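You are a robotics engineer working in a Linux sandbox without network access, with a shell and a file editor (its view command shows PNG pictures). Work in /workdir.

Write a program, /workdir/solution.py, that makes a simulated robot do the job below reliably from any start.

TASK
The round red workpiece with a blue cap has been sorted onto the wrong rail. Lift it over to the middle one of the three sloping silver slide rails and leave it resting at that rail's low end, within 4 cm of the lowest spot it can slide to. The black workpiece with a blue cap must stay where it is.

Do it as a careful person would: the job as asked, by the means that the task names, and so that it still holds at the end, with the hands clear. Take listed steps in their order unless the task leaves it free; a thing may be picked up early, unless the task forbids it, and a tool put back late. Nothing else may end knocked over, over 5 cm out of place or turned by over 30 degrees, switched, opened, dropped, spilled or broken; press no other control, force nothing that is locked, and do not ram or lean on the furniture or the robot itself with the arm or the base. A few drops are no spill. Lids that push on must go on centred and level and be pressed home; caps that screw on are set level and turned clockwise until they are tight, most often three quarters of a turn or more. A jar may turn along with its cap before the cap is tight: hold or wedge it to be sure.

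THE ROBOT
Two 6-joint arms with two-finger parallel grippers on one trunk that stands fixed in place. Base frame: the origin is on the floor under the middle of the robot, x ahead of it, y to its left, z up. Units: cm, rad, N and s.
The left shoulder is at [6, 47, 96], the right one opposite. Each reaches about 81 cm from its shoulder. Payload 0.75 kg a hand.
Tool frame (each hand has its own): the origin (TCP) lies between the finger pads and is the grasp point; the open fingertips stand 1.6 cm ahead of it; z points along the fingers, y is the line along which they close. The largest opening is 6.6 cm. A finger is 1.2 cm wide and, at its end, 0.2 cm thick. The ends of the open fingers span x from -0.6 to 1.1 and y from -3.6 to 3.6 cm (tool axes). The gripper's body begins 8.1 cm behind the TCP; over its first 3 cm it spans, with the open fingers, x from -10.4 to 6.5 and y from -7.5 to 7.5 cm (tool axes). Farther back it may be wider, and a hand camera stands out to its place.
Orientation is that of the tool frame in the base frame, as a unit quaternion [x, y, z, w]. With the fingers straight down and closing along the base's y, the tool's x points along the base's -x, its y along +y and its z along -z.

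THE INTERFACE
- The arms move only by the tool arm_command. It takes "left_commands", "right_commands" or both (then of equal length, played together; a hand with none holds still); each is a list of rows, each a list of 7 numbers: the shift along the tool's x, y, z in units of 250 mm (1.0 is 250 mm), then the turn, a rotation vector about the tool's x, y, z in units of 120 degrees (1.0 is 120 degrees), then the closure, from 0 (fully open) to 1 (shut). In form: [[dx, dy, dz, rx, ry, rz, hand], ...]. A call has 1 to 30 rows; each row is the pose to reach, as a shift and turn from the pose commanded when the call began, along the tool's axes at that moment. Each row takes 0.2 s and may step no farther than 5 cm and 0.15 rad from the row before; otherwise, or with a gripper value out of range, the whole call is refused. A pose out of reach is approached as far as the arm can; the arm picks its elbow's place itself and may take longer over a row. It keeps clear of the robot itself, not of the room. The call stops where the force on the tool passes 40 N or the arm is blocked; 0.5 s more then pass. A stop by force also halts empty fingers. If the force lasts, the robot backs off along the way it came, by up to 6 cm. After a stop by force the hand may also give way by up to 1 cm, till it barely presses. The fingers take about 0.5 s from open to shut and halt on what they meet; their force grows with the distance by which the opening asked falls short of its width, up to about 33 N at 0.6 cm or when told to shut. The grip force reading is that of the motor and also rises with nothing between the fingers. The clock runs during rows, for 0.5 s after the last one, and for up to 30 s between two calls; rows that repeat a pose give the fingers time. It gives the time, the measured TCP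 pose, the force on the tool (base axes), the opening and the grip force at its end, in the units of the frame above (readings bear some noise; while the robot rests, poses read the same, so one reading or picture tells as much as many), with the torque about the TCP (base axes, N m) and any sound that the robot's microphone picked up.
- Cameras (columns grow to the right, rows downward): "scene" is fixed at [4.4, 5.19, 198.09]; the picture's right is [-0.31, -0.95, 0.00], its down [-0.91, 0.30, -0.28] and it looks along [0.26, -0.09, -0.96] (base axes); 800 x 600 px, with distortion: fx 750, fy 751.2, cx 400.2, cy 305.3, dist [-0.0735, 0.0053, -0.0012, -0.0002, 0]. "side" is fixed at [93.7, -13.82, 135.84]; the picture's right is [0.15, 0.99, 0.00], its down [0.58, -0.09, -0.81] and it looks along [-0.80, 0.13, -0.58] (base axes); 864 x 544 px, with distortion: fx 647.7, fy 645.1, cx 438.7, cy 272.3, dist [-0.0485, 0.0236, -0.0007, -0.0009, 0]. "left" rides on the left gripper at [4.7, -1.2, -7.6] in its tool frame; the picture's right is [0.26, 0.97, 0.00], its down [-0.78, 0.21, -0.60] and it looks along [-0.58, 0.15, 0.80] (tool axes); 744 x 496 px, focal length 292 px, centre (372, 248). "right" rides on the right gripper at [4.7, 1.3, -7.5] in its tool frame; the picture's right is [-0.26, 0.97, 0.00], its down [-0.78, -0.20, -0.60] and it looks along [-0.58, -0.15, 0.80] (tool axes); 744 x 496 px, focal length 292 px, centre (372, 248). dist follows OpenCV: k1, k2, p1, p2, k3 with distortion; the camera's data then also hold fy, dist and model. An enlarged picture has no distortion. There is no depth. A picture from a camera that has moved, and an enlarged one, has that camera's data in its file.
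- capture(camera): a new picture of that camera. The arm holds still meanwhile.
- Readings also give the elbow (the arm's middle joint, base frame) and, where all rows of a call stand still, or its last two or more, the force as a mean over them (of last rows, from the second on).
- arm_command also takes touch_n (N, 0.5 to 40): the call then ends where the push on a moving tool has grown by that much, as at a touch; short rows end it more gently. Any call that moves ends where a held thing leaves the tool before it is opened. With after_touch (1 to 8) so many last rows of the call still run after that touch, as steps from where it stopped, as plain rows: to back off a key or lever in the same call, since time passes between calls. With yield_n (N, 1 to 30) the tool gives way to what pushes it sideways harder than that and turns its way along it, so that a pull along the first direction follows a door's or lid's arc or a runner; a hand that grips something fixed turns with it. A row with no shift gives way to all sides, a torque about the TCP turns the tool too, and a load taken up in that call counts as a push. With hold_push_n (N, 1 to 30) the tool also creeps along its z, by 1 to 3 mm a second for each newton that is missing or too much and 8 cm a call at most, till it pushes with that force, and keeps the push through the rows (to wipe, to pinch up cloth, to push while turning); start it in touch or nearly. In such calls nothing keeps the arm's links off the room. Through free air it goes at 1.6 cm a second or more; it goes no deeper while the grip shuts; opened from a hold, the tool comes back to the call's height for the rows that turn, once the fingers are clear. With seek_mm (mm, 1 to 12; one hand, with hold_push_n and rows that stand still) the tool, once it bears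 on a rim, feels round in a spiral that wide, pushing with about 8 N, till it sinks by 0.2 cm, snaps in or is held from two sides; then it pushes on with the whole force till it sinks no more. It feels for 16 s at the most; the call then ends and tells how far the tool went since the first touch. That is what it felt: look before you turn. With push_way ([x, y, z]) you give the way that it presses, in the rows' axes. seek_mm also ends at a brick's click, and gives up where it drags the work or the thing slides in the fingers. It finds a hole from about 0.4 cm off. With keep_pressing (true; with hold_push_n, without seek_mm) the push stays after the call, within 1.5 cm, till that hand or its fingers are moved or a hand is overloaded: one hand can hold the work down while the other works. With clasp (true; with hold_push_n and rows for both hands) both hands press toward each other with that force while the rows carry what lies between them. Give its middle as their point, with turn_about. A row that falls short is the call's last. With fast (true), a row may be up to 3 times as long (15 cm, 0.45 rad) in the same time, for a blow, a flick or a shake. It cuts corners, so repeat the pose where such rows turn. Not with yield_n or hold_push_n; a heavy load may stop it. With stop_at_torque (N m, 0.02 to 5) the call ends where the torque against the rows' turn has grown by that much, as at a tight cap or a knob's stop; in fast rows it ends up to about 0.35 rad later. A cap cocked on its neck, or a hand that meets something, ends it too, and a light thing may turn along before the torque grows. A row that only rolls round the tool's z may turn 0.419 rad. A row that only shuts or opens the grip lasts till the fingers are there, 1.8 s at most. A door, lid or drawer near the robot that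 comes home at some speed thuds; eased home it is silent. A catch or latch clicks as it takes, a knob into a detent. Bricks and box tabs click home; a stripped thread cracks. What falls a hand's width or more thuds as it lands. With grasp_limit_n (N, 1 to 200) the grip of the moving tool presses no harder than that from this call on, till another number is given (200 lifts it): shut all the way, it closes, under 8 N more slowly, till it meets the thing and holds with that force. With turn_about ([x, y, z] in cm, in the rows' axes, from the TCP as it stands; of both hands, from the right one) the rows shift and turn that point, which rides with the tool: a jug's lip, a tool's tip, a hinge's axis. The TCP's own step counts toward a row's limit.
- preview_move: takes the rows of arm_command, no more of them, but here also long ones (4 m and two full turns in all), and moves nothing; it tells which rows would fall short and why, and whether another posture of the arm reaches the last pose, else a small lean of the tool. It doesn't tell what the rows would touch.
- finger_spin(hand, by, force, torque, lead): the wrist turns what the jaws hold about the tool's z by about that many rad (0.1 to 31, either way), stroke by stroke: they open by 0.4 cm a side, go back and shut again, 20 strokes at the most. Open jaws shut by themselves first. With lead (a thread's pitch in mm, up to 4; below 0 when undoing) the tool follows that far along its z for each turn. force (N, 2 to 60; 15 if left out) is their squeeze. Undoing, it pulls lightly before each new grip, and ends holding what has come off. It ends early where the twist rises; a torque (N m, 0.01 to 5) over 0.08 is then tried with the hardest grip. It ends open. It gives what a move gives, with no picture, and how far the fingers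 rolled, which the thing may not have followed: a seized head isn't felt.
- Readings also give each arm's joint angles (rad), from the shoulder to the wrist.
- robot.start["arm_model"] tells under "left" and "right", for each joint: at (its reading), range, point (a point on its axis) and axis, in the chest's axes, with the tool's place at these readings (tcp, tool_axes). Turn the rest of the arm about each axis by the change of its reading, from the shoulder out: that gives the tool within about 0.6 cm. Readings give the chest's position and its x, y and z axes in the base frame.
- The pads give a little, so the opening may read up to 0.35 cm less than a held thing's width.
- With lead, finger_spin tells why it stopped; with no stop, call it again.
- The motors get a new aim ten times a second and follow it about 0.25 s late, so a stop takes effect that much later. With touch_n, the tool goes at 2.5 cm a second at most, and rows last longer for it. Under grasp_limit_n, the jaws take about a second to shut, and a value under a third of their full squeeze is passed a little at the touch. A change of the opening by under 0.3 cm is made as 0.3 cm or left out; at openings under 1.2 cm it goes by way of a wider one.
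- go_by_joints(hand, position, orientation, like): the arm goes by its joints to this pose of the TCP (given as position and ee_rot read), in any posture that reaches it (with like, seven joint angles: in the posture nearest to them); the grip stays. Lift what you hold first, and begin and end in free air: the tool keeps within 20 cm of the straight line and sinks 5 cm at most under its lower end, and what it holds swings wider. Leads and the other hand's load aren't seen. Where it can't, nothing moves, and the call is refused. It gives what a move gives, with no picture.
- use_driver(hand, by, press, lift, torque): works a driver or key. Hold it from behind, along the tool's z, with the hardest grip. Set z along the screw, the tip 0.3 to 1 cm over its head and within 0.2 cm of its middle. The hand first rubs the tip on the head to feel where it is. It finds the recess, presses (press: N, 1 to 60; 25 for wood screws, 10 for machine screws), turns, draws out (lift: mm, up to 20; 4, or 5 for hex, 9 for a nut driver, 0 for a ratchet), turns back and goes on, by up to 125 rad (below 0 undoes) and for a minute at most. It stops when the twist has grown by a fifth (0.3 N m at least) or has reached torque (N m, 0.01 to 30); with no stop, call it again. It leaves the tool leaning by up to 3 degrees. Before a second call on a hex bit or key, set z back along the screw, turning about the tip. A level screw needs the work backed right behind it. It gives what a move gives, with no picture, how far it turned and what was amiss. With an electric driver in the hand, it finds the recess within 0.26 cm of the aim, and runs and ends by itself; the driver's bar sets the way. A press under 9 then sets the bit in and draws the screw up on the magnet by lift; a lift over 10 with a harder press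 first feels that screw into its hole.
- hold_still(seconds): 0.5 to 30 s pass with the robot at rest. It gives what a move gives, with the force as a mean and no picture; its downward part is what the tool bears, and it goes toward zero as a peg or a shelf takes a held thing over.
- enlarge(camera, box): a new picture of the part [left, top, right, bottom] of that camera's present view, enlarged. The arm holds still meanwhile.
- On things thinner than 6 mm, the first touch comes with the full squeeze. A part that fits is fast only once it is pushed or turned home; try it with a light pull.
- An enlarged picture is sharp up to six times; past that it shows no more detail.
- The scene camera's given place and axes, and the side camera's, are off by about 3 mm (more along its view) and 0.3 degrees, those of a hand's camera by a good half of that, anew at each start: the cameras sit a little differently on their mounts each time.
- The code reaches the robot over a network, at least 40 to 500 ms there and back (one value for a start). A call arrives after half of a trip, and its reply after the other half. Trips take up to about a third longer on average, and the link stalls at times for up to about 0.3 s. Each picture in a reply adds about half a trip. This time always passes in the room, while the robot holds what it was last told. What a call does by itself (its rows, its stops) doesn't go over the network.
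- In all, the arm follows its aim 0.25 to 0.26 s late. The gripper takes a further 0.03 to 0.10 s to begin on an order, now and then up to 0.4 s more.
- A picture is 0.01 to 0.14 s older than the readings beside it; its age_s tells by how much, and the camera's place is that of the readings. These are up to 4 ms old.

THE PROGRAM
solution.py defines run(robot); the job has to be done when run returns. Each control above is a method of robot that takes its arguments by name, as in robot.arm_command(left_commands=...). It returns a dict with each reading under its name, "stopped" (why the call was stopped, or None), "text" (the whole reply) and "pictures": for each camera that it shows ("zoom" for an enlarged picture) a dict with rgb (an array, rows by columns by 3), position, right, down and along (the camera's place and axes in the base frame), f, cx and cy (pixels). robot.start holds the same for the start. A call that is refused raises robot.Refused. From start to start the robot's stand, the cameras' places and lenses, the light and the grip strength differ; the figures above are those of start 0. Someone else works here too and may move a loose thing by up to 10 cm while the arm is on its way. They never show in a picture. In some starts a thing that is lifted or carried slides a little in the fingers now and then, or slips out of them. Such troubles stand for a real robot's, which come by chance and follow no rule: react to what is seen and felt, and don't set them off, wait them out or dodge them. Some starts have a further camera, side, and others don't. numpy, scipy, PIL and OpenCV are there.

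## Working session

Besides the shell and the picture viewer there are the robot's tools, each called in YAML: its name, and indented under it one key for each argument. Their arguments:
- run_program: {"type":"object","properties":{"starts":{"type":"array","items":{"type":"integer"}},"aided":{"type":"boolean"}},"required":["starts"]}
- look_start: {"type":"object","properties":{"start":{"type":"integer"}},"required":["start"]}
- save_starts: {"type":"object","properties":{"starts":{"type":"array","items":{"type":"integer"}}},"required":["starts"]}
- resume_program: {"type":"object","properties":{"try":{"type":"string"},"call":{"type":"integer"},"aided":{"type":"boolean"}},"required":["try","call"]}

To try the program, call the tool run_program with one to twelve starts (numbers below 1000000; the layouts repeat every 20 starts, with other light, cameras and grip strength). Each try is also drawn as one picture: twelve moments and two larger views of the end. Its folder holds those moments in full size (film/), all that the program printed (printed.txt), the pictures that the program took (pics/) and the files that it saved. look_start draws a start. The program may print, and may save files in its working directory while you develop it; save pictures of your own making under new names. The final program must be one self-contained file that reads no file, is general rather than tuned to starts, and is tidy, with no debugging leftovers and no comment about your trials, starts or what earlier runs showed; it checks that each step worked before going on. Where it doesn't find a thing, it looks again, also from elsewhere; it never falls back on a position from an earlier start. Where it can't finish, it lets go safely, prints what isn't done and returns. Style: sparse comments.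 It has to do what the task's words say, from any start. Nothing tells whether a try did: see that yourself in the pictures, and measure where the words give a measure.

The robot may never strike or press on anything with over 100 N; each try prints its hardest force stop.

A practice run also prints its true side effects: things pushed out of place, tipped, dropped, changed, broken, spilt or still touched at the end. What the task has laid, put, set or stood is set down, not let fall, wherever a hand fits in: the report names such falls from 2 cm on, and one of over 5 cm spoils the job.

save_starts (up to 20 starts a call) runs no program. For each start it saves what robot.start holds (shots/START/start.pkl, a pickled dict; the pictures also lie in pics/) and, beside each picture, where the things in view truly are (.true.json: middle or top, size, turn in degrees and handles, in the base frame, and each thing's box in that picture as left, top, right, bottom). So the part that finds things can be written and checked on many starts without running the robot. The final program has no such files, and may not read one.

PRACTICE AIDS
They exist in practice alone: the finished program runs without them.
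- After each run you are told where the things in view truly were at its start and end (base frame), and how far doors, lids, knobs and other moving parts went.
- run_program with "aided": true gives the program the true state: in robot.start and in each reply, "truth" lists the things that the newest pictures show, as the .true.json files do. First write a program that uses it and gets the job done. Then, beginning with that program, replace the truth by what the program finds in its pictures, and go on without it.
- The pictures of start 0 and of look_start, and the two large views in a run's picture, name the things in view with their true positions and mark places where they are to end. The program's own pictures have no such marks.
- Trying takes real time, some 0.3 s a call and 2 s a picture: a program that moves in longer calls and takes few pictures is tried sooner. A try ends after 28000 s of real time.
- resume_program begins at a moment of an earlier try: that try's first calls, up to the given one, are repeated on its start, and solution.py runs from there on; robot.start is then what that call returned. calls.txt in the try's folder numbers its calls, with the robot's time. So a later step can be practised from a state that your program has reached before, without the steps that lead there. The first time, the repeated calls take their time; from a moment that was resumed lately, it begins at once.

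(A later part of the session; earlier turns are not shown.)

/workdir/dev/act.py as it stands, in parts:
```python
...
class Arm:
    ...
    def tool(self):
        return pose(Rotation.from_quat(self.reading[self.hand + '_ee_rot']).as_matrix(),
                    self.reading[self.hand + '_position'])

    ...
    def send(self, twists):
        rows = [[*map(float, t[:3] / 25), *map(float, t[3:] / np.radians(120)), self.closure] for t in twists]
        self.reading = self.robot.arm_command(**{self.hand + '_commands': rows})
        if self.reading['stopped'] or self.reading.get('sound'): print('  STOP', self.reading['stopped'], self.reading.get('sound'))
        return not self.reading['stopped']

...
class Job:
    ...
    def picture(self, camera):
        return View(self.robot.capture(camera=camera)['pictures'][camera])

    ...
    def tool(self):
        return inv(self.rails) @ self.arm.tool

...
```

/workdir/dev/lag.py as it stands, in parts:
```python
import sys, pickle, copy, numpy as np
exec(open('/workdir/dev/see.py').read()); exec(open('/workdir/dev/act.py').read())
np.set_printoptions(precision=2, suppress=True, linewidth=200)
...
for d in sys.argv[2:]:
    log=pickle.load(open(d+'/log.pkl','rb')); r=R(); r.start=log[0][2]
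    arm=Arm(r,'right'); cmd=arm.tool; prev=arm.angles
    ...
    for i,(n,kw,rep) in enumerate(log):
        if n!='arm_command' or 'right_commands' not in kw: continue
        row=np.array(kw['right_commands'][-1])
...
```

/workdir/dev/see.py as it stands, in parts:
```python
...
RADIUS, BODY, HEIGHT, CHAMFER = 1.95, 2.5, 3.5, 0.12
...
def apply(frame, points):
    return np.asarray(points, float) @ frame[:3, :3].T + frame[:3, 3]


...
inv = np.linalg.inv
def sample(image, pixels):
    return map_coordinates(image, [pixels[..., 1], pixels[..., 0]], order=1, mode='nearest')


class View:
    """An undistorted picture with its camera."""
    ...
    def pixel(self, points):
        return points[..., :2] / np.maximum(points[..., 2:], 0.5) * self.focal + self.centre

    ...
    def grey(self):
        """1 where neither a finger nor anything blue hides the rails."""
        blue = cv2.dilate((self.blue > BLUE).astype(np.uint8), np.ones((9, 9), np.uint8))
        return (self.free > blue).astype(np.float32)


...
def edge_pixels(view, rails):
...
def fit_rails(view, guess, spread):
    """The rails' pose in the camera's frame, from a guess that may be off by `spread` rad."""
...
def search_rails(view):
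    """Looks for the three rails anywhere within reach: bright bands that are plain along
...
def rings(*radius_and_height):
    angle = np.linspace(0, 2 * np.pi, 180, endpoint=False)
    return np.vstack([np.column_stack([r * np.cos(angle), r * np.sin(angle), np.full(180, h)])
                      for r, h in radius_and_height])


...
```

run_program:
  starts: [1,3,4,5]
  aided: true

```text
start 1: the program ran to its end; ended at 74 s after 69 calls; force stops 0; side effects: none; picture: runs/008_start1/film.png
truly, at the start (base frame, cm): capped workpiece middle [47.8, -0.6, 81.3], turned -90.0 degrees; second slide rail top [57.3, -8.2, 83.6], turned -90.0 degrees; sorter air pressure knob middle [44.9, -25.3, 95.1], turned to 1440.0 degrees (shut 0.0, open 2400.0); sorter air valve middle [49.3, -25.3, 83.6], turned to 90.0 degrees (shut 0.0, open 90.0); cap feeder air pressure knob middle [45.0, -40.5, 93.6], turned to 1440.0 degrees (shut 0.0, open 2400.0); cap middle [47.2, -0.6, 82.8], turned -90.0 degrees; cap feeder air valve middle [49.4, -40.5, 82.1], turned to 90.0 degrees (shut 0.0, open 90.0); cap middle [50.0, 29.0, 81.3], turned -90.0 degrees; third belt pusher middle [75.9, -15.9, 90.4], slid to 0.0 (shut 0.0, open 6.2); capped workpiece middle [50.0, 29.0, 79.7], turned -90.0 degrees; workpiece magazine pusher middle [60.5, 11.0, 82.2], slid to 0.0 (shut 0.0, open 8.0); second belt pusher middle [75.9, -8.2, 90.4], slid to 0.0 (shut 0.0, open 6.2); workpiece middle [67.7, 11.0, 94.7], turned 25.0 degrees; cap middle [62.8, -48.5, 88.1], turned -5.0 degrees; workpiece middle [67.7, 11.0, 92.2], turned 2.0 degrees; cap middle [62.8, -48.5, 86.8], turned -22.0 degrees
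truly, at the end (base frame, cm): capped workpiece middle [47.8, -8.2, 81.3], turned -90.0 degrees; second slide rail top [57.3, -8.2, 83.6], turned -90.0 degrees; cap middle [47.2, -8.2, 82.8], turned -90.0 degrees; sorter air pressure knob middle [44.9, -25.3, 95.1], turned to 1440.0 degrees (shut 0.0, open 2400.0); sorter air valve middle [49.3, -25.3, 83.6], turned to 90.0 degrees (shut 0.0, open 90.0); cap feeder air pressure knob middle [45.0, -40.5, 93.6], turned to 1440.0 degrees (shut 0.0, open 2400.0); workpiece middle [67.7, 11.0, 94.7], turned 25.0 degrees; workpiece middle [67.7, 11.0, 92.2], turned 2.0 degrees; workpiece middle [67.7, 11.0, 89.7], turned -21.0 degrees; workpiece middle [67.7, 11.0, 87.2], turned -44.0 degrees; cap middle [50.0, 29.0, 81.3], turned -90.0 degrees; cap feeder air valve middle [49.4, -40.5, 82.1], turned to 90.0 degrees (shut 0.0, open 90.0); second belt pusher middle [75.9, -8.2, 90.4], slid to 0.0 (shut 0.0, open 6.2); capped workpiece middle [50.0, 29.0, 79.7], turned -90.0 degrees; first belt pusher middle [75.9, -0.6, 90.4], slid to 0.0 (shut 0.0, open 6.2); third belt pusher middle [75.9, -15.9, 90.4], slid to 0.0 (shut 0.0, open 6.2)
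truly, parts that move: sorter air pressure knob turns from 0 (shut) to 2400 (open) degrees: 1440 at the start, 1440 to 1440 on the way, 1440 at the end; sorter air valve turns from 0 (shut) to 90 (open) degrees: 90 at the start, 90 to 90 on the way, 90 at the end; cap feeder air pressure knob turns from 0 (shut) to 2400 (open) degrees: 1440 at the start, 1440 to 1440 on the way, 1440 at the end; cap feeder air valve turns from 0 (shut) to 90 (open) degrees: 90 at the start, 90 to 90 on the way, 90 at the end; third belt pusher slides from 0 (shut) to 62 (open) mm: 0 at the start, 0 to 0 on the way, 0 at the end; workpiece magazine pusher slides from 0 (shut) to 80 (open) mm: 0 at the start, 0 to 0 on the way, 0 at the end; second belt pusher slides from 0 (shut) to 62 (open) mm: 0 at the start, 0 to 0 on the way, 0 at the end; first belt pusher slides from 0 (shut) to 62 (open) mm: 0 at the start, 0 to 0 on the way, 0 at the end
Done. {'REJECTED': 1, 'grip ': 1, 'pick ': 7, 'carry ': 6}

start 3: the program ran to its end; ended at 61 s after 54 calls; force stops 0; side effects: none; picture: runs/008_start3/film.png
truly, at the start (base frame, cm): capped workpiece middle [37.8, -0.6, 81.3], turned -90.0 degrees; second slide rail top [47.3, -8.2, 83.6], turned -90.0 degrees; sorter air pressure knob middle [34.9, -25.3, 95.1], turned to 1440.0 degrees (shut 0.0, open 2400.0); cap middle [37.2, -0.6, 82.8], turned -90.0 degrees; sorter air valve middle [39.3, -25.3, 83.6], turned to 90.0 degrees (shut 0.0, open 90.0); cap feeder air pressure knob middle [35.0, -40.5, 93.6], turned to 1440.0 degrees (shut 0.0, open 2400.0); workpiece middle [57.7, 11.0, 94.7], turned 25.0 degrees; workpiece middle [57.7, 11.0, 92.2], turned 2.0 degrees; cap middle [40.0, 29.0,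 81.3], turned -90.0 degrees; workpiece middle [57.7, 11.0, 89.7], turned -21.0 degrees; capped workpiece middle [40.0, 29.0, 79.7], turned -90.0 degrees; workpiece middle [57.7, 11.0, 87.2], turned -44.0 degrees; cap feeder air valve middle [39.4, -40.5, 82.1], turned to 90.0 degrees (shut 0.0, open 90.0); third belt pusher middle [65.9, -15.9, 90.4], slid to 0.0 (shut 0.0, open 6.2); second belt pusher middle [65.9, -8.2, 90.4], slid to 0.0 (shut 0.0, open 6.2); first belt pusher middle [65.9, -0.6, 90.4], slid to 0.0 (shut 0.0, open 6.2)
truly, at the end (base frame, cm): capped workpiece middle [37.7, -8.2, 81.3], turned -83.0 degrees; second slide rail top [47.3, -8.2, 83.6], turned -90.0 degrees; sorter air pressure knob middle [34.9, -25.3, 95.1], turned to 1440.0 degrees (shut 0.0, open 2400.0); cap middle [37.2, -8.2, 82.8], turned -83.0 degrees; sorter air valve middle [39.3, -25.3, 83.6], turned to 90.0 degrees (shut 0.0, open 90.0); cap middle [40.0, 29.0, 81.3], turned -90.0 degrees; cap feeder air pressure knob middle [35.0, -40.5, 93.6], turned to 1440.0 degrees (shut 0.0, open 2400.0); capped workpiece middle [40.0, 29.0, 79.7], turned -90.0 degrees; workpiece magazine pusher middle [50.5, 11.0, 82.2], slid to 0.0 (shut 0.0, open 8.0); workpiece middle [57.7, 11.0, 94.7], turned 25.0 degrees; workpiece middle [57.7, 11.0, 92.2], turned 2.0 degrees; workpiece middle [57.7, 11.0, 89.7], turned -21.0 degrees; workpiece middle [57.7, 11.0, 87.2], turned -44.0 degrees; second belt pusher middle [65.9, -8.2, 90.4], slid to 0.0 (shut 0.0, open 6.2); cap feeder air valve middle [39.4, -40.5, 82.1], turned to 90.0 degrees (shut 0.0, open 90.0); first belt pusher middle [65.9, -0.6, 90.4], slid to 0.0 (shut 0.0, open 6.2)
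truly, parts that move: sorter air pressure knob turns from 0 (shut) to 2400 (open) degrees: 1440 at the start, 1440 to 1440 on the way, 1440 at the end; sorter air valve turns from 0 (shut) to 90 (open) degrees: 90 at the start, 90 to 90 on the way, 90 at the end; cap feeder air pressure knob turns from 0 (shut) to 2400 (open) degrees: 1440 at the start, 1440 to 1440 on the way, 1440 at the end; cap feeder air valve turns from 0 (shut) to 90 (open) degrees: 90 at the start, 90 to 90 on the way, 90 at the end; third belt pusher slides from 0 (shut) to 62 (open) mm: 0 at the start, 0 to 0 on the way, 0 at the end; second belt pusher slides from 0 (shut) to 62 (open) mm: 0 at the start, 0 to 0 on the way, 0 at the end; first belt pusher slides from 0 (shut) to 62 (open) mm: 0 at the start, 0 to 0 on the way, 0 at the end; workpiece magazine pusher slides from 0 (shut) to 80 (open) mm: 0 at the start, 0 to 0 on the way, 0 at the end
Done. {'STOP': 1, 'LOST': 1, 'grip ': 2, 'pick ': 11, 'carry ': 7}

start 4: the program ran to its end; ended at 46 s after 45 calls; force stops 0; side effects: none; picture: runs/008_start4/film.png
truly, at the start (base frame, cm): capped workpiece middle [47.8, -0.6, 81.3], turned -90.0 degrees; second slide rail top [57.3, -8.2, 83.6], turned -90.0 degrees; sorter air pressure knob middle [44.9, -25.3, 95.1], turned to 1440.0 degrees (shut 0.0, open 2400.0); cap middle [47.2, -0.6, 82.8], turned -90.0 degrees; cap feeder air pressure knob middle [45.0, -40.5, 93.6], turned to 1440.0 degrees (shut 0.0, open 2400.0); sorter air valve middle [49.3, -25.3, 83.6], turned to 90.0 degrees (shut 0.0, open 90.0); cap middle [50.0, 29.0, 81.3], turned -90.0 degrees; cap feeder air valve middle [49.4, -40.5, 82.1], turned to 90.0 degrees (shut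 0.0, open 90.0); capped workpiece middle [50.0, 29.0, 79.7], turned -90.0 degrees; workpiece middle [67.7, 11.0, 94.7], turned 25.0 degrees; workpiece middle [67.7, 11.0, 92.2], turned 2.0 degrees; workpiece middle [67.7, 11.0, 89.7], turned -21.0 degrees; workpiece middle [67.7, 11.0, 87.2], turned -44.0 degrees; workpiece middle [67.7, 11.0, 82.2], turned -90.0 degrees; cap magazine pusher middle [62.8, -41.3, 81.6], slid to 0.0 (shut 0.0, open 8.0); cap middle [62.8, -48.5, 88.1], turned -5.0 degrees
truly, at the end (base frame, cm): capped workpiece middle [47.8, -8.2, 81.3], turned -89.0 degrees; second slide rail top [57.3, -8.2, 83.6], turned -90.0 degrees; sorter air pressure knob middle [44.9, -25.3, 95.1], turned to 1440.0 degrees (shut 0.0, open 2400.0); cap middle [47.2, -8.2, 82.8], turned -89.0 degrees; sorter air valve middle [49.3, -25.3, 83.6], turned to 90.0 degrees (shut 0.0, open 90.0); cap feeder air pressure knob middle [45.0, -40.5, 93.6], turned to 1440.0 degrees (shut 0.0, open 2400.0); workpiece magazine pusher middle [60.5, 11.0, 82.2], slid to 0.0 (shut 0.0, open 8.0); workpiece middle [67.7, 11.0, 94.7], turned 25.0 degrees; workpiece middle [67.7, 11.0, 92.2], turned 2.0 degrees; workpiece middle [67.7, 11.0, 89.7], turned -21.0 degrees; workpiece middle [67.7, 11.0, 87.2], turned -44.0 degrees; cap feeder air valve middle [49.4, -40.5, 82.1], turned to 90.0 degrees (shut 0.0, open 90.0); cap middle [50.0, 29.0, 81.3], turned -90.0 degrees; second belt pusher middle [75.9, -8.2, 90.4], slid to 0.0 (shut 0.0, open 6.2); workpiece middle [67.7, 11.0, 82.2], turned -90.0 degrees; third belt pusher middle [75.9, -15.9, 90.4], slid to 0.0 (shut 0.0, open 6.2)
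truly, parts that move: sorter air pressure knob turns from 0 (shut) to 2400 (open) degrees: 1440 at the start, 1440 to 1440 on the way, 1440 at the end; cap feeder air pressure knob turns from 0 (shut) to 2400 (open) degrees: 1440 at the start, 1440 to 1440 on the way, 1440 at the end; sorter air valve turns from 0 (shut) to 90 (open) degrees: 90 at the start, 90 to 90 on the way, 90 at the end; cap feeder air valve turns from 0 (shut) to 90 (open) degrees: 90 at the start, 90 to 90 on the way, 90 at the end; cap magazine pusher slides from 0 (shut) to 80 (open) mm: 0 at the start, 0 to 0 on the way, 0 at the end; third belt pusher slides from 0 (shut) to 62 (open) mm: 0 at the start, 0 to 0 on the way, 0 at the end; second belt pusher slides from 0 (shut) to 62 (open) mm: 0 at the start, 0 to 0 on the way, 0 at the end; first belt pusher slides from 0 (shut) to 62 (open) mm: 0 at the start, 0 to 0 on the way, 0 at the end
Done. {'REJECTED': 5, 'grip ': 1, 'pick ': 4, 'carry ': 7}

start 5: the program ran to its end; ended at 53 s after 49 calls; force stops 0; side effects: none; picture: runs/008_start5/film.png
truly, at the start (base frame, cm): capped workpiece middle [42.8, -0.6, 81.3], turned -90.0 degrees; second slide rail top [52.4, -8.2, 83.6], turned -90.0 degrees; cap middle [42.2, -0.6, 82.8], turned -90.0 degrees; sorter air pressure knob middle [39.9, -25.3, 95.1], turned to 1440.0 degrees (shut 0.0, open 2400.0); workpiece middle [62.7, 11.0, 94.7], turned 25.0 degrees; workpiece middle [62.7, 11.0, 92.2], turned 2.0 degrees; workpiece middle [62.7, 11.0, 89.7], turned -21.0 degrees; workpiece middle [62.7, 11.0, 87.2], turned -44.0 degrees; cap middle [45.0, 29.0, 81.3], turned -90.0 degrees; sorter air valve middle [44.3, -25.3, 83.6], turned to 90.0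 degrees (shut 0.0, open 90.0); capped workpiece middle [45.0, 29.0, 79.7], turned -90.0 degrees; cap feeder air pressure knob middle [40.0, -40.5, 93.6], turned to 1440.0 degrees (shut 0.0, open 2400.0); first belt pusher middle [70.9, -0.6, 90.4], slid to 0.0 (shut 0.0, open 6.2); second belt pusher middle [70.9, -8.2, 90.4], slid to 0.0 (shut 0.0, open 6.2); cap feeder air valve middle [44.4, -40.5, 82.1], turned to 90.0 degrees (shut 0.0, open 90.0); third belt pusher middle [70.9, -15.9, 90.4], slid to 0.0 (shut 0.0, open 6.2)
truly, at the end (base frame, cm): capped workpiece middle [42.8, -8.3, 81.3], turned -88.0 degrees; second slide rail top [52.4, -8.2, 83.6], turned -90.0 degrees; cap middle [42.2, -8.3, 82.8], turned -88.0 degrees; sorter air pressure knob middle [39.9, -25.3, 95.1], turned to 1440.0 degrees (shut 0.0, open 2400.0); sorter air valve middle [44.3, -25.3, 83.6], turned to 90.0 degrees (shut 0.0, open 90.0); cap feeder air pressure knob middle [40.0, -40.5, 93.6], turned to 1440.0 degrees (shut 0.0, open 2400.0); cap middle [45.0, 29.0, 81.3], turned -90.0 degrees; workpiece middle [62.7, 11.0, 94.7], turned 25.0 degrees; workpiece middle [62.7, 11.0, 92.2], turned 2.0 degrees; capped workpiece middle [45.0, 29.0, 79.7], turned -90.0 degrees; workpiece middle [62.7, 11.0, 89.7], turned -21.0 degrees; workpiece middle [62.7, 11.0, 87.2], turned -44.0 degrees; cap feeder air valve middle [44.4, -40.5, 82.1], turned to 90.0 degrees (shut 0.0, open 90.0); second belt pusher middle [70.9, -8.2, 90.4], slid to 0.0 (shut 0.0, open 6.2); first belt pusher middle [70.9, -0.6, 90.4], slid to 0.0 (shut 0.0, open 6.2); third belt pusher middle [70.9, -15.9, 90.4], slid to 0.0 (shut 0.0, open 6.2)
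truly, parts that move: sorter air pressure knob turns from 0 (shut) to 2400 (open) degrees: 1440 at the start, 1440 to 1440 on the way, 1440 at the end; sorter air valve turns from 0 (shut) to 90 (open) degrees: 90 at the start, 90 to 90 on the way, 90 at the end; cap feeder air pressure knob turns from 0 (shut) to 2400 (open) degrees: 1440 at the start, 1440 to 1440 on the way, 1440 at the end; first belt pusher slides from 0 (shut) to 62 (open) mm: 0 at the start, 0 to 0 on the way, 0 at the end; second belt pusher slides from 0 (shut) to 62 (open) mm: 0 at the start, 0 to 0 on the way, 0 at the end; cap feeder air valve turns from 0 (shut) to 90 (open) degrees: 90 at the start, 90 to 90 on the way, 90 at the end; third belt pusher slides from 0 (shut) to 62 (open) mm: 0 at the start, 0 to 0 on the way, 0 at the end; workpiece magazine pusher slides from 0 (shut) to 80 (open) mm: 0 at the start, 0 to 0 on the way, 0 at the end
Done. {'grip ': 2, 'pick ': 10, 'carry ': 6}
```

```bash
cd /workdir; grep -v "^  cap\|look\|  mv" runs/008_start3/out.txt | cut -c1-130; echo; grep -v "^  cap" runs/008_start5/out.txt | sed -n 1,50p | cut -c1-150
```

```text
  #1 [([37.8, -0.6, 81.3], 21), ([40.0, 29.0, 79.7], 0)]
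rails scene 1.28 [36.82 -7.75 78.6 ]
  #4 [([37.8, -0.6, 81.3], 21), ([40.0, 29.0, 79.7], 0)]
  #6 [([37.8, -0.6, 81.3], 21), ([40.0, 29.0, 79.7], 0)]
  #8 [([37.8, -0.6, 81.3], 21), ([40.0, 29.0, 79.7], 0)]
pick 7.0 [ 0.03 -0.05  7.13]
  #10 [([37.8, -0.6, 81.3], 21), ([40.0, 29.0, 79.7], 0)]
pick 2.76 [ 0.21 -0.18  2.6 ]
  #12 [([37.8, -0.6, 81.3], 21), ([40.0, 29.0, 79.7], 0)]
pick 0.72 [0.21 0.06 0.57]
  #14 [([37.8, -0.6, 81.3], 21), ([40.0, 29.0, 79.7], 0)]
pick 0.0 [ 0.16 -0.2  -0.28]
  #16 [([37.8, -0.6, 81.3], 21), ([40.0, 29.0, 79.7], 0)]
pick 1.5 [-0.26  0.02  1.57]
  #18 [([37.8, -0.6, 81.3], 21), ([40.0, 29.0, 79.7], 0)]
pick 0.26 [ 0.19 -0.15  0.29]
  #20 [([37.8, -0.6, 81.3], 21), ([40.0, 29.0, 79.7], 0)]
pick 0.0 [-0.1   0.09 -0.16]
grip 3.91 20.2
  #22 [([37.8, -0.5, 81.3], 21), ([40.0, 29.0, 79.7], 0)]
  held [ 0.41 -0.01  3.05] [ 0. -0. -1.] 0.88 3.91
carry low -0.06 y 7.76 gap 0.28
  STOP stopped in row 4 (right hand): the held thing left the tool; the commanded pose is now the measured one None
  #25 [([37.7, -0.6, 81.3], 21), ([40.0, 29.0, 79.7], 0)]
LOST 0.0 0.5
  #29 [([37.7, -0.6, 81.3], 21), ([40.0, 29.0, 79.7], 0)]
  #31 [([37.7, -0.6, 81.3], 21), ([40.0, 29.0, 79.7], 0)]
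pick 7.0 [0.19 0.41 7.  ]
  #33 [([37.7, -0.6, 81.3], 21), ([40.0, 29.0, 79.7], 0)]
pick 2.7 [ 0.1  -0.19  2.62]
  #35 [([37.7, -0.6, 81.3], 21), ([40.0, 29.0, 79.7], 0)]
pick 0.73 [ 0.13 -0.05  0.51]
  #37 [([37.7, -0.6, 81.3], 21), ([40.0, 29.0, 79.7], 0)]
pick 0.0 [-0.12 -0.06  0.03]
grip 3.91 20.3
  #39 [([37.8, -0.7, 81.3], 21), ([40.0, 29.0, 79.7], 0)]
  held [0.33 0.05 3.25] [ 0.02 -0.03 -1.  ] 0.9 3.91
carry low -0.15 y 7.60 gap 0.22
  #41 [([37.7, -0.5, 84.6], 21), ([40.0, 29.0, 79.7], 0)]
  held [0.32 0.06 3.24] [ 0.02 -0.03 -1.  ] 0.92 3.91
carry low 2.91 y 7.73 gap 1.31
  #43 [([37.4, -8.5, 84.8], 21), ([40.0, 29.0, 79.7], 0)]
  held [0.32 0.01 3.25] [ 0.02 -0.01 -1.  ] 0.91 3.91
carry low 3.29 y -0.30 gap 1.13
  #45 [([38.0, -8.3, 83.2], 21), ([40.0, 29.0, 79.7], 0)]
  held [0.32 0.01 3.25] [ 0.02 -0.01 -1.  ] 0.9 3.91
carry low 1.58 y -0.06 gap 1.13
  #47 [([38.5, -8.2, 82.1], 21), ([40.0, 29.0, 79.7], 0)]
  held [0.33 0.03 3.25] [ 0.01 -0.02 -1.  ] 0.81 3.91
carry low 0.39 y -0.01 gap 1.17
  #49 [([38.6, -8.1, 81.6], 21), ([40.0, 29.0, 79.7], 0)]
  held [0.37 0.01 3.24] [ 0.   -0.02 -1.  ] 0.78 3.91
carry low -0.11 y 0.10 gap 1.15
  #53 [([37.7, -8.2, 81.3], 21), ([40.0, 29.0, 79.7], 0)]
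Done.

    mv [   0.     25.08 -206.26] [   0.   60. -266.] [0 1 1] [-0.17 -1.86  1.34] [-15.2, 21.5, -13.3]
  #2 [([42.8, -0.6, 81.3], 21), ([45.0, 29.0, 79.7], 0)]
rails scene 1.57 [42.07 -7.75 79.68]
    mv [  -76.89 -1239.68  2063.82] [-136. -775.  943.] [1 1 1] [ 0.45  2.76 -1.29] [7.9, -10.5, 6.3]
    mv [ 15.23 140.55  -8.54] [ 10. 164.  -4.] [1 1 1] [-0.15 -2.55  1.7 ] [-9.1, -16.7, -5.0]
  #5 [([42.8, -0.6, 81.3], 21), ([45.0, 29.0, 79.7], 0)]
  look share 0.84 ends 50 change [-0.52  0.02  0.47] [-0.28 -1.19 -1.26] tool [ 2.99 -0.15 23.34] [-0.15  1.78  1.61]
    mv [  5.    12.08 284.17] [  5.  69. 196.] [1 0 1] [-0.07 -2.07 -2.14] [2.3, 3.8, 6.1]
  #7 [([42.8, -0.6, 81.3], 21), ([45.0, 29.0, 79.7], 0)]
  look share 0.83 ends 54 change [-0.23  0.08  0.06] [ 0.62 -0.04  0.32] tool [ 0.57  0.55 14.95] [-0.58 -0.26 -0.26]
    mv [  -0.23  289.75 -338.63] [   2.  322. -428.] [0 0 1] [ 0.28 -1.8   2.27] [-12.9, -22.0, -2.7]
  #9 [([42.8, -0.6, 81.3], 21), ([45.0, 29.0, 79.7], 0)]
  look share 0.94 ends 54 change [-0.33 -0.06 -0.18] [-0.02 -0.01 -0.02] tool [ 2.8   7.82 10.33] [ 0.13 -0.13 -0.27]
pick 7.0 [-0.28  0.22  7.16]
    mv [-24.78  59.36  32.77] [-21.  69.  10.] [0 0 1] [ 0.36 -2.9  -1.76] [0.3, 1.8, 5.6]
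  #11 [([42.8, -0.6, 81.3], 21), ([45.0, 29.0, 79.7], 0)]
  look share 0.91 ends 50 change [-0.11 -0.02 -0.  ] [0.11 0.03 0.11] tool [2.43 7.71 6.01] [-0.37  0.31  0.05]
pick 2.77 [0.01 0.08 2.84]
    mv [-12.31  29.09  11.1 ] [-12.  37.   6.] [0 0 0] [ 0.21 -2.48 -0.19] [-4.8, -7.2, 3.5]
  #13 [([42.8, -0.6, 81.3], 21), ([45.0, 29.0, 79.7], 0)]
  look share 0.88 ends 35 change [-0.07 -0.02 -0.02] [ 0.15  0.04 -0.07] tool [2.37 7.64 3.8 ] [-0.35  0.16  0.32]
pick 0.83 [ 0.09 -0.    0.63]
    mv [-5.26  9.09  2.69] [-7. 11.  1.] [1 0 1] [ 0.13 -2.32 -0.57] [-2.8, -4.1, 3.7]
  #15 [([42.8, -0.6, 81.3], 21), ([45.0, 29.0, 79.7], 0)]
  look share 0.86 ends 30 change [-0.01 -0.   -0.02] [ 0.   -0.06  0.17] tool [2.48 7.53 3.01] [-0.24  0.23  0.13]
pick 0.0 [-0.02 -0.11 -0.16]
grip 5.51 30.7
    mv [  41.27 -149.21   57.5 ] [  42. -134.   27.] [1 1 1] [-0.09  4.62 -1.03] [13.1, 23.2, -2.5]
    mv [   3.24 -389.47  587.73] [   3. -342.  438.] [1 0 1] [-0.07  3.68 -1.88] [10.4, 18.5, -0.4]
  #20 [([42.8, -0.6, 81.3], 21), ([45.0, 29.0, 79.7], 0)]
  look share 0.85 ends 52 change [0.49 0.02 0.2 ] [-0.4   0.15 -0.24] tool [-0.27 -0.06 15.32] [ 0.09 -0.06  0.03]
    mv [  -8.21  320.61 -379.86] [  -1.  359. -484.] [1 1 1] [ 0.09 -2.42  1.95] [-12.6, -22.4, -1.6]
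  #22 [([42.8, -0.6, 81.3], 21), ([45.0, 29.0, 79.7], 0)]
  look share 0.92 ends 52 change [-0.31  0.02 -0.18] [ 0.33 -0.21  0.01] tool [ 2.55  7.93 10.34] [-0.12  0.39 -0.  ]
pick 7.0 [-0.02  0.31  7.02]
    mv [-27.04  52.64  41.55] [-27.  63.  18.] [1 0 1] [ 0.31 -2.59 -2.11] [2.4, 5.2, 5.7]
  #24 [([42.8, -0.6, 81.3], 21), ([45.0, 29.0, 79.7], 0)]
  look share 0.91 ends 51 change [-0.08 -0.03 -0.  ] [-0.02  0.07  0.13] tool [2.58 7.56 6.13] [-0.4   0.21  0.16]
pick 2.71 [-0.15 -0.07  2.81]
    mv [-9.2  32.03  6.67] [-7. 33.  7.] [0 0 0] [-0.25 -3.   -1.77] [1.2, 1.1, 5.7]
  #26 [([42.8, -0.6, 81.3], 21), ([45.0, 29.0, 79.7], 0)]
  look share 0.88 ends 37 change [-0.08 -0.01  0.04] [-0.01  0.12 -0.01] tool [2.41 7.6  4.09] [-0.26 -0.15  0.26]
pick 0.82 [ 0.05 -0.03  0.77]
    mv [-6.65 15.2  -5.27] [-12.  14. -11.] [1 0 1] [ 0.29 -2.53  0.56] [-8.2, -12.3, 2.9]
  #28 [([42.8, -0.6, 81.3], 21), ([45.0, 29.0, 79.7], 0)]
  look share 0.88 ends 32 change [-0.03  0.   -0.04] [ 0.15 -0.17  0.05] tool [2.84 7.63 3.44] [ 0.16 -0.09 -0.48]
pick 0.0 [-0.38 -0.02  0.12]
    mv [ 13.74 -31.08  19.5 ] [ 12. -31.  16.] [1 1 1] [-0.19  4.9  -0.94] [14.3, 23.2, -5.2]
  #30 [([42.8, -0.6, 81.3], 21), ([45.0, 29.0, 79.7], 0)]
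  look share 0.91 ends 41 change [0.05 0.02 0.02] [-0.06  0.1  -0.01] tool [2.64 7.83 4.86] [ 0.74 -0.43 -0.22]
```

```bash
cd /workdir; grep -v "^  cap" runs/008_start4/out.txt | sed -n 26,75p | cut -c1-150; grep "pick\|carry" runs/008_start1/out.txt
```

```text
  look share 0.89 ends 52 change [-0.43  0.   -0.15] [0.04 0.25 0.35] tool [ 2.98  7.6  10.42] [-0.3  -0.29 -0.47]
pick 7.0 [-0.5  -0.02  7.25]
    mv [-14.62  60.77  30.54] [-14.  68.  16.] [1 0 1] [ 0.2  -2.61 -1.74] [2.0, 3.4, 5.2]
  #22 [([47.8, -0.6, 81.3], 21), ([50.0, 29.0, 79.7], 0)]
  look share 0.82 ends 45 change [ 0.09 -0.26 -0.04] [ 0.28 -0.04 -0.24] tool [2.29 7.92 5.96] [-0.19 -0.11  0.05]
pick 2.81 [0.12 0.27 2.79]
    mv [-13.82  29.61   5.6 ] [-14.  38.   0.] [1 0 0] [ 0.44 -2.72  1.16] [-16.3, -20.8, 1.7]
  #24 [([47.8, -0.6, 81.3], 21), ([50.0, 29.0, 79.7], 0)]
  look share 0.85 ends 35 change [ 0.1  -0.13 -0.01] [ 0.06 -0.13 -0.08] tool [2.1  7.49 3.66] [-0.96  0.57  0.23]
pick 0.81 [ 0.32 -0.15  0.49]
    mv [-5.53  5.7   3.36] [-5.  7.  2.] [0 0 1] [ 0.1  -2.53 -1.99] [4.1, 5.8, 5.2]
  #26 [([47.8, -0.6, 81.3], 21), ([50.0, 29.0, 79.7], 0)]
  look share 0.81 ends 27 change [ 0.02  0.02 -0.01] [ 0.09 -0.04  0.02] tool [2.42 7.65 3.14] [-0.01  0.08  0.05]
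pick 0.0 [ 0.01  0.01 -0.03]
grip 3.89 33.5
  #28 [([47.8, -0.6, 81.3], 21), ([50.0, 29.0, 79.7], 0)]
  look share 0.79 ends 32 change [ 0.   -0.01 -0.01] [-0.15 -0.08  0.03] tool [2.37 7.63 3.11] [0.03 0.15 0.04]
  held [0.19 0.02 3.12] [ 0.02 -0.01 -1.  ] 0.83 3.89
carry low -0.05 y 7.64 gap 0.19
    mv [ -1.29 -47.54 -11.34] [  0. -39. -20.] [0 1 1] [0.29 4.82 2.65] [-1.3, -0.9, -8.7]
  #30 [([47.7, -0.7, 84.1], 21), ([50.0, 29.0, 79.7], 0)]
  look share 0.85 ends 46 change [-0.02  0.2   0.12] [0.09 0.3  0.16] tool [3.3  7.52 5.65] [ 0.06 -0.26 -0.13]
  held [0.17 0.03 3.13] [ 0.03 -0.01 -1.  ] 0.9 3.89
carry low 2.45 y 7.53 gap 1.12
    mv [ -70.17 -347.65  673.14] [ -80. -265.  486.] [0 0 1] [ 0.53  4.04 -1.73] [15.2, 18.9, -3.6]
  #32 [([46.8, -8.3, 84.2], 20)]
  look share 0.30 ends 0 change [-0.11  0.03  0.28] [ 0.14  0.91 -0.55] tool [ 3.34 -0.08  6.22] [-0.03 -0.47  0.27]
  LOOK REJECTED
  held [0.16 0.02 3.14] [ 0.03 -0.01 -1.  ] 0.91 3.89
carry low 3.26 y -0.08 gap 1.15
    mv [-3.45 34.06 -9.77] [ -4.  38. -17.] [0 1 1] [ 0.32 -2.06  2.01] [-13.4, -14.2, 1.1]
  #34 [([47.3, -8.2, 82.8], 20)]
  look share 0.27 ends 0 change [-0.01 -0.09  0.18] [0.37 1.05 0.54] tool [3.26 0.07 4.78] [-0.62 -0.72 -0.29]
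  LOOK REJECTED
  held [0.17 0.03 3.14] [ 0.02 -0.01 -1.  ] 0.91 3.89
carry low 1.72 y -0.02 gap 1.16
    mv [-5.2  25.85 -2.61] [-6. 28. -3.] [0 0 0] [-0.42 -2.46  1.65] [-11.8, -14.4, 2.5]
  #36 [([47.8, -8.1, 81.5], 20)]
  look share 0.21 ends 1 change [0.07 0.01 0.05] [ 0.07 -0.14 -0.21] tool [ 3.31 -0.01  3.47] [0.02 0.25 0.41]
  LOOK REJECTED
  held [0.17 0.02 3.14] [ 0.02 -0.01 -1.  ] 0.93 3.89
carry low 0.34 y -0.01 gap 1.20
    mv [-0.74 10.17 -4.38] [-2.  6. -7.] [0 0 0] [-0.18 -3.24  1.68] [-14.1, -16.2, 3.7]
  #38 [([48.1, -8.1, 81.4], 21)]
  look share 0.22 ends 1 change [ 0.06 -0.02 -0.01] [0.76 0.02 0.01] tool [ 3.52 -0.    3.35] [-0.83 -0.4  -0.24]
  LOOK REJECTED
  held [0.16 0.02 3.15] [ 0.02 -0.01 -1.  ] 0.87 3.89
carry low 0.13 y -0.06 gap 1.42
    mv [ 0.94  4.55 -0.46] [0. 1. 0.] [0 0 0] [ 0.27 -5.54 -1.14] [-8.0, -8.1, 9.4]
  #40 [([48.1, -8.1, 81.4], 21)]
pick 7.0 [-0.4   0.17  7.25]
pick 2.81 [-0.07 -0.24  2.68]
pick 0.76 [-0.26  0.02  0.63]
pick 0.0 [-0.22  0.17  0.18]
pick 0.0 [ 0.19 -0.18 -0.44]
pick 1.5 [ 0.21 -0.1   1.25]
pick 0.11 [ 0.19 -0.14 -0.01]
carry low -0.10 y 7.56 gap 0.28
carry low 2.01 y 7.36 gap 0.72
carry low 3.36 y -0.14 gap 1.03
carry low 1.40 y -0.04 gap 0.84
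carry low 0.31 y 0.03 gap 1.21
carry low -0.15 y -0.07 gap 1.39
```

```bash
cd /workdir; cat > dev/replay.py <<'E'
import sys, pickle, copy, io, contextlib, time, numpy as np
exec(open('/workdir/dev/see.py').read()); exec(open('/workdir/dev/act.py').read())
np.set_printoptions(precision=2, suppress=True, linewidth=200)
def load(d):
    log=pickle.load(open(d+'/log.pkl','rb'))
    for n,kw,r in log:
        for p in r.get('pictures',{}).values():
            if p['rgb'].ndim<3: p['rgb']=cv2.imdecode(p['rgb'],1)
    return log
class Fake:
    Refused=RuntimeError
    def __init__(s,log): s.log=log; s.start=log[0][2]; s.i=0
    def capture(s,camera): return s.log[s.i][2]
def quiet(f,*a,**k):
    with contextlib.redirect_stdout(io.StringIO()): return f(*a,**k)
def draw(view,rails,name=None,piece=None):
    im=view.rgb[...,::-1].astype(np.uint8).copy()
    if rails is not None:
        at,_=edge_pixels(view,rails); g=view.grey()
        for p,v in zip(at,sample(g,at)): cv2.circle(im,(int(p[0]*4),int(p[1]*4)),5,(0,255,0) if v>.99 else (0,0,255),-1,cv2.LINE_AA,2)
    if piece is not None:
        for p in view.pixel(apply(piece,rings((RADIUS,0),(RADIUS,BODY),(RADIUS,HEIGHT))))[::4]: cv2.circle(im,(int(p[0]*4),int(p[1]*4)),3,(0,255,255),-1,cv2.LINE_AA,2)
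    if name: cv2.imwrite(name,im)
    return im
def looks(d):
    """yields (index, job, previous tool) before each hand picture; rails are set from the fixed camera"""
    log=load(d); rob=Fake(log); job=Job(rob); job.arm=job.arms['right']; first=True; prev=None
    for i,(n,kw,r) in enumerate(log):
        rob.i=i
        if n=='arm_command' and 'right_commands' in kw: job.arm.reading=r
        if n=='capture' and kw['camera']!='right': job.rails=search_rails(View(r['pictures'][kw['camera']]))[1]
        if n=='capture' and kw['camera']=='right':
            yield i,job,prev
            prev=job.arm.tool
E
cat > dev/t7.py <<'E'
exec(open('/workdir/dev/replay.py').read())
ims=[]
for i,job,prev in looks('runs/008_start4'):
    step=99 if prev is None else np.linalg.norm(prev[:3,3]-job.arm.tool[:3,3])
    quiet(job.look,0.17 if prev is None else 0.036 if step>3 and i<30 else 0)
    if i in(30,32,36):
        g=inv(job.camera)@job.rails
        ims.append(draw(job.view,g))
        if i==32:
            r,s,e=fit_rails(job.view,g,0.036); print(s,e,(inv(g)@r)[:3,3]); ims.append(draw(job.view,r))
cv2.imwrite('dev/m.jpg',np.vstack([np.hstack(ims[:2]),np.hstack(ims[2:4])]))
E
python3 dev/t7.py
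```

```text
0.7112676056338029 40 [0.58 0.03 0.3 ]
```

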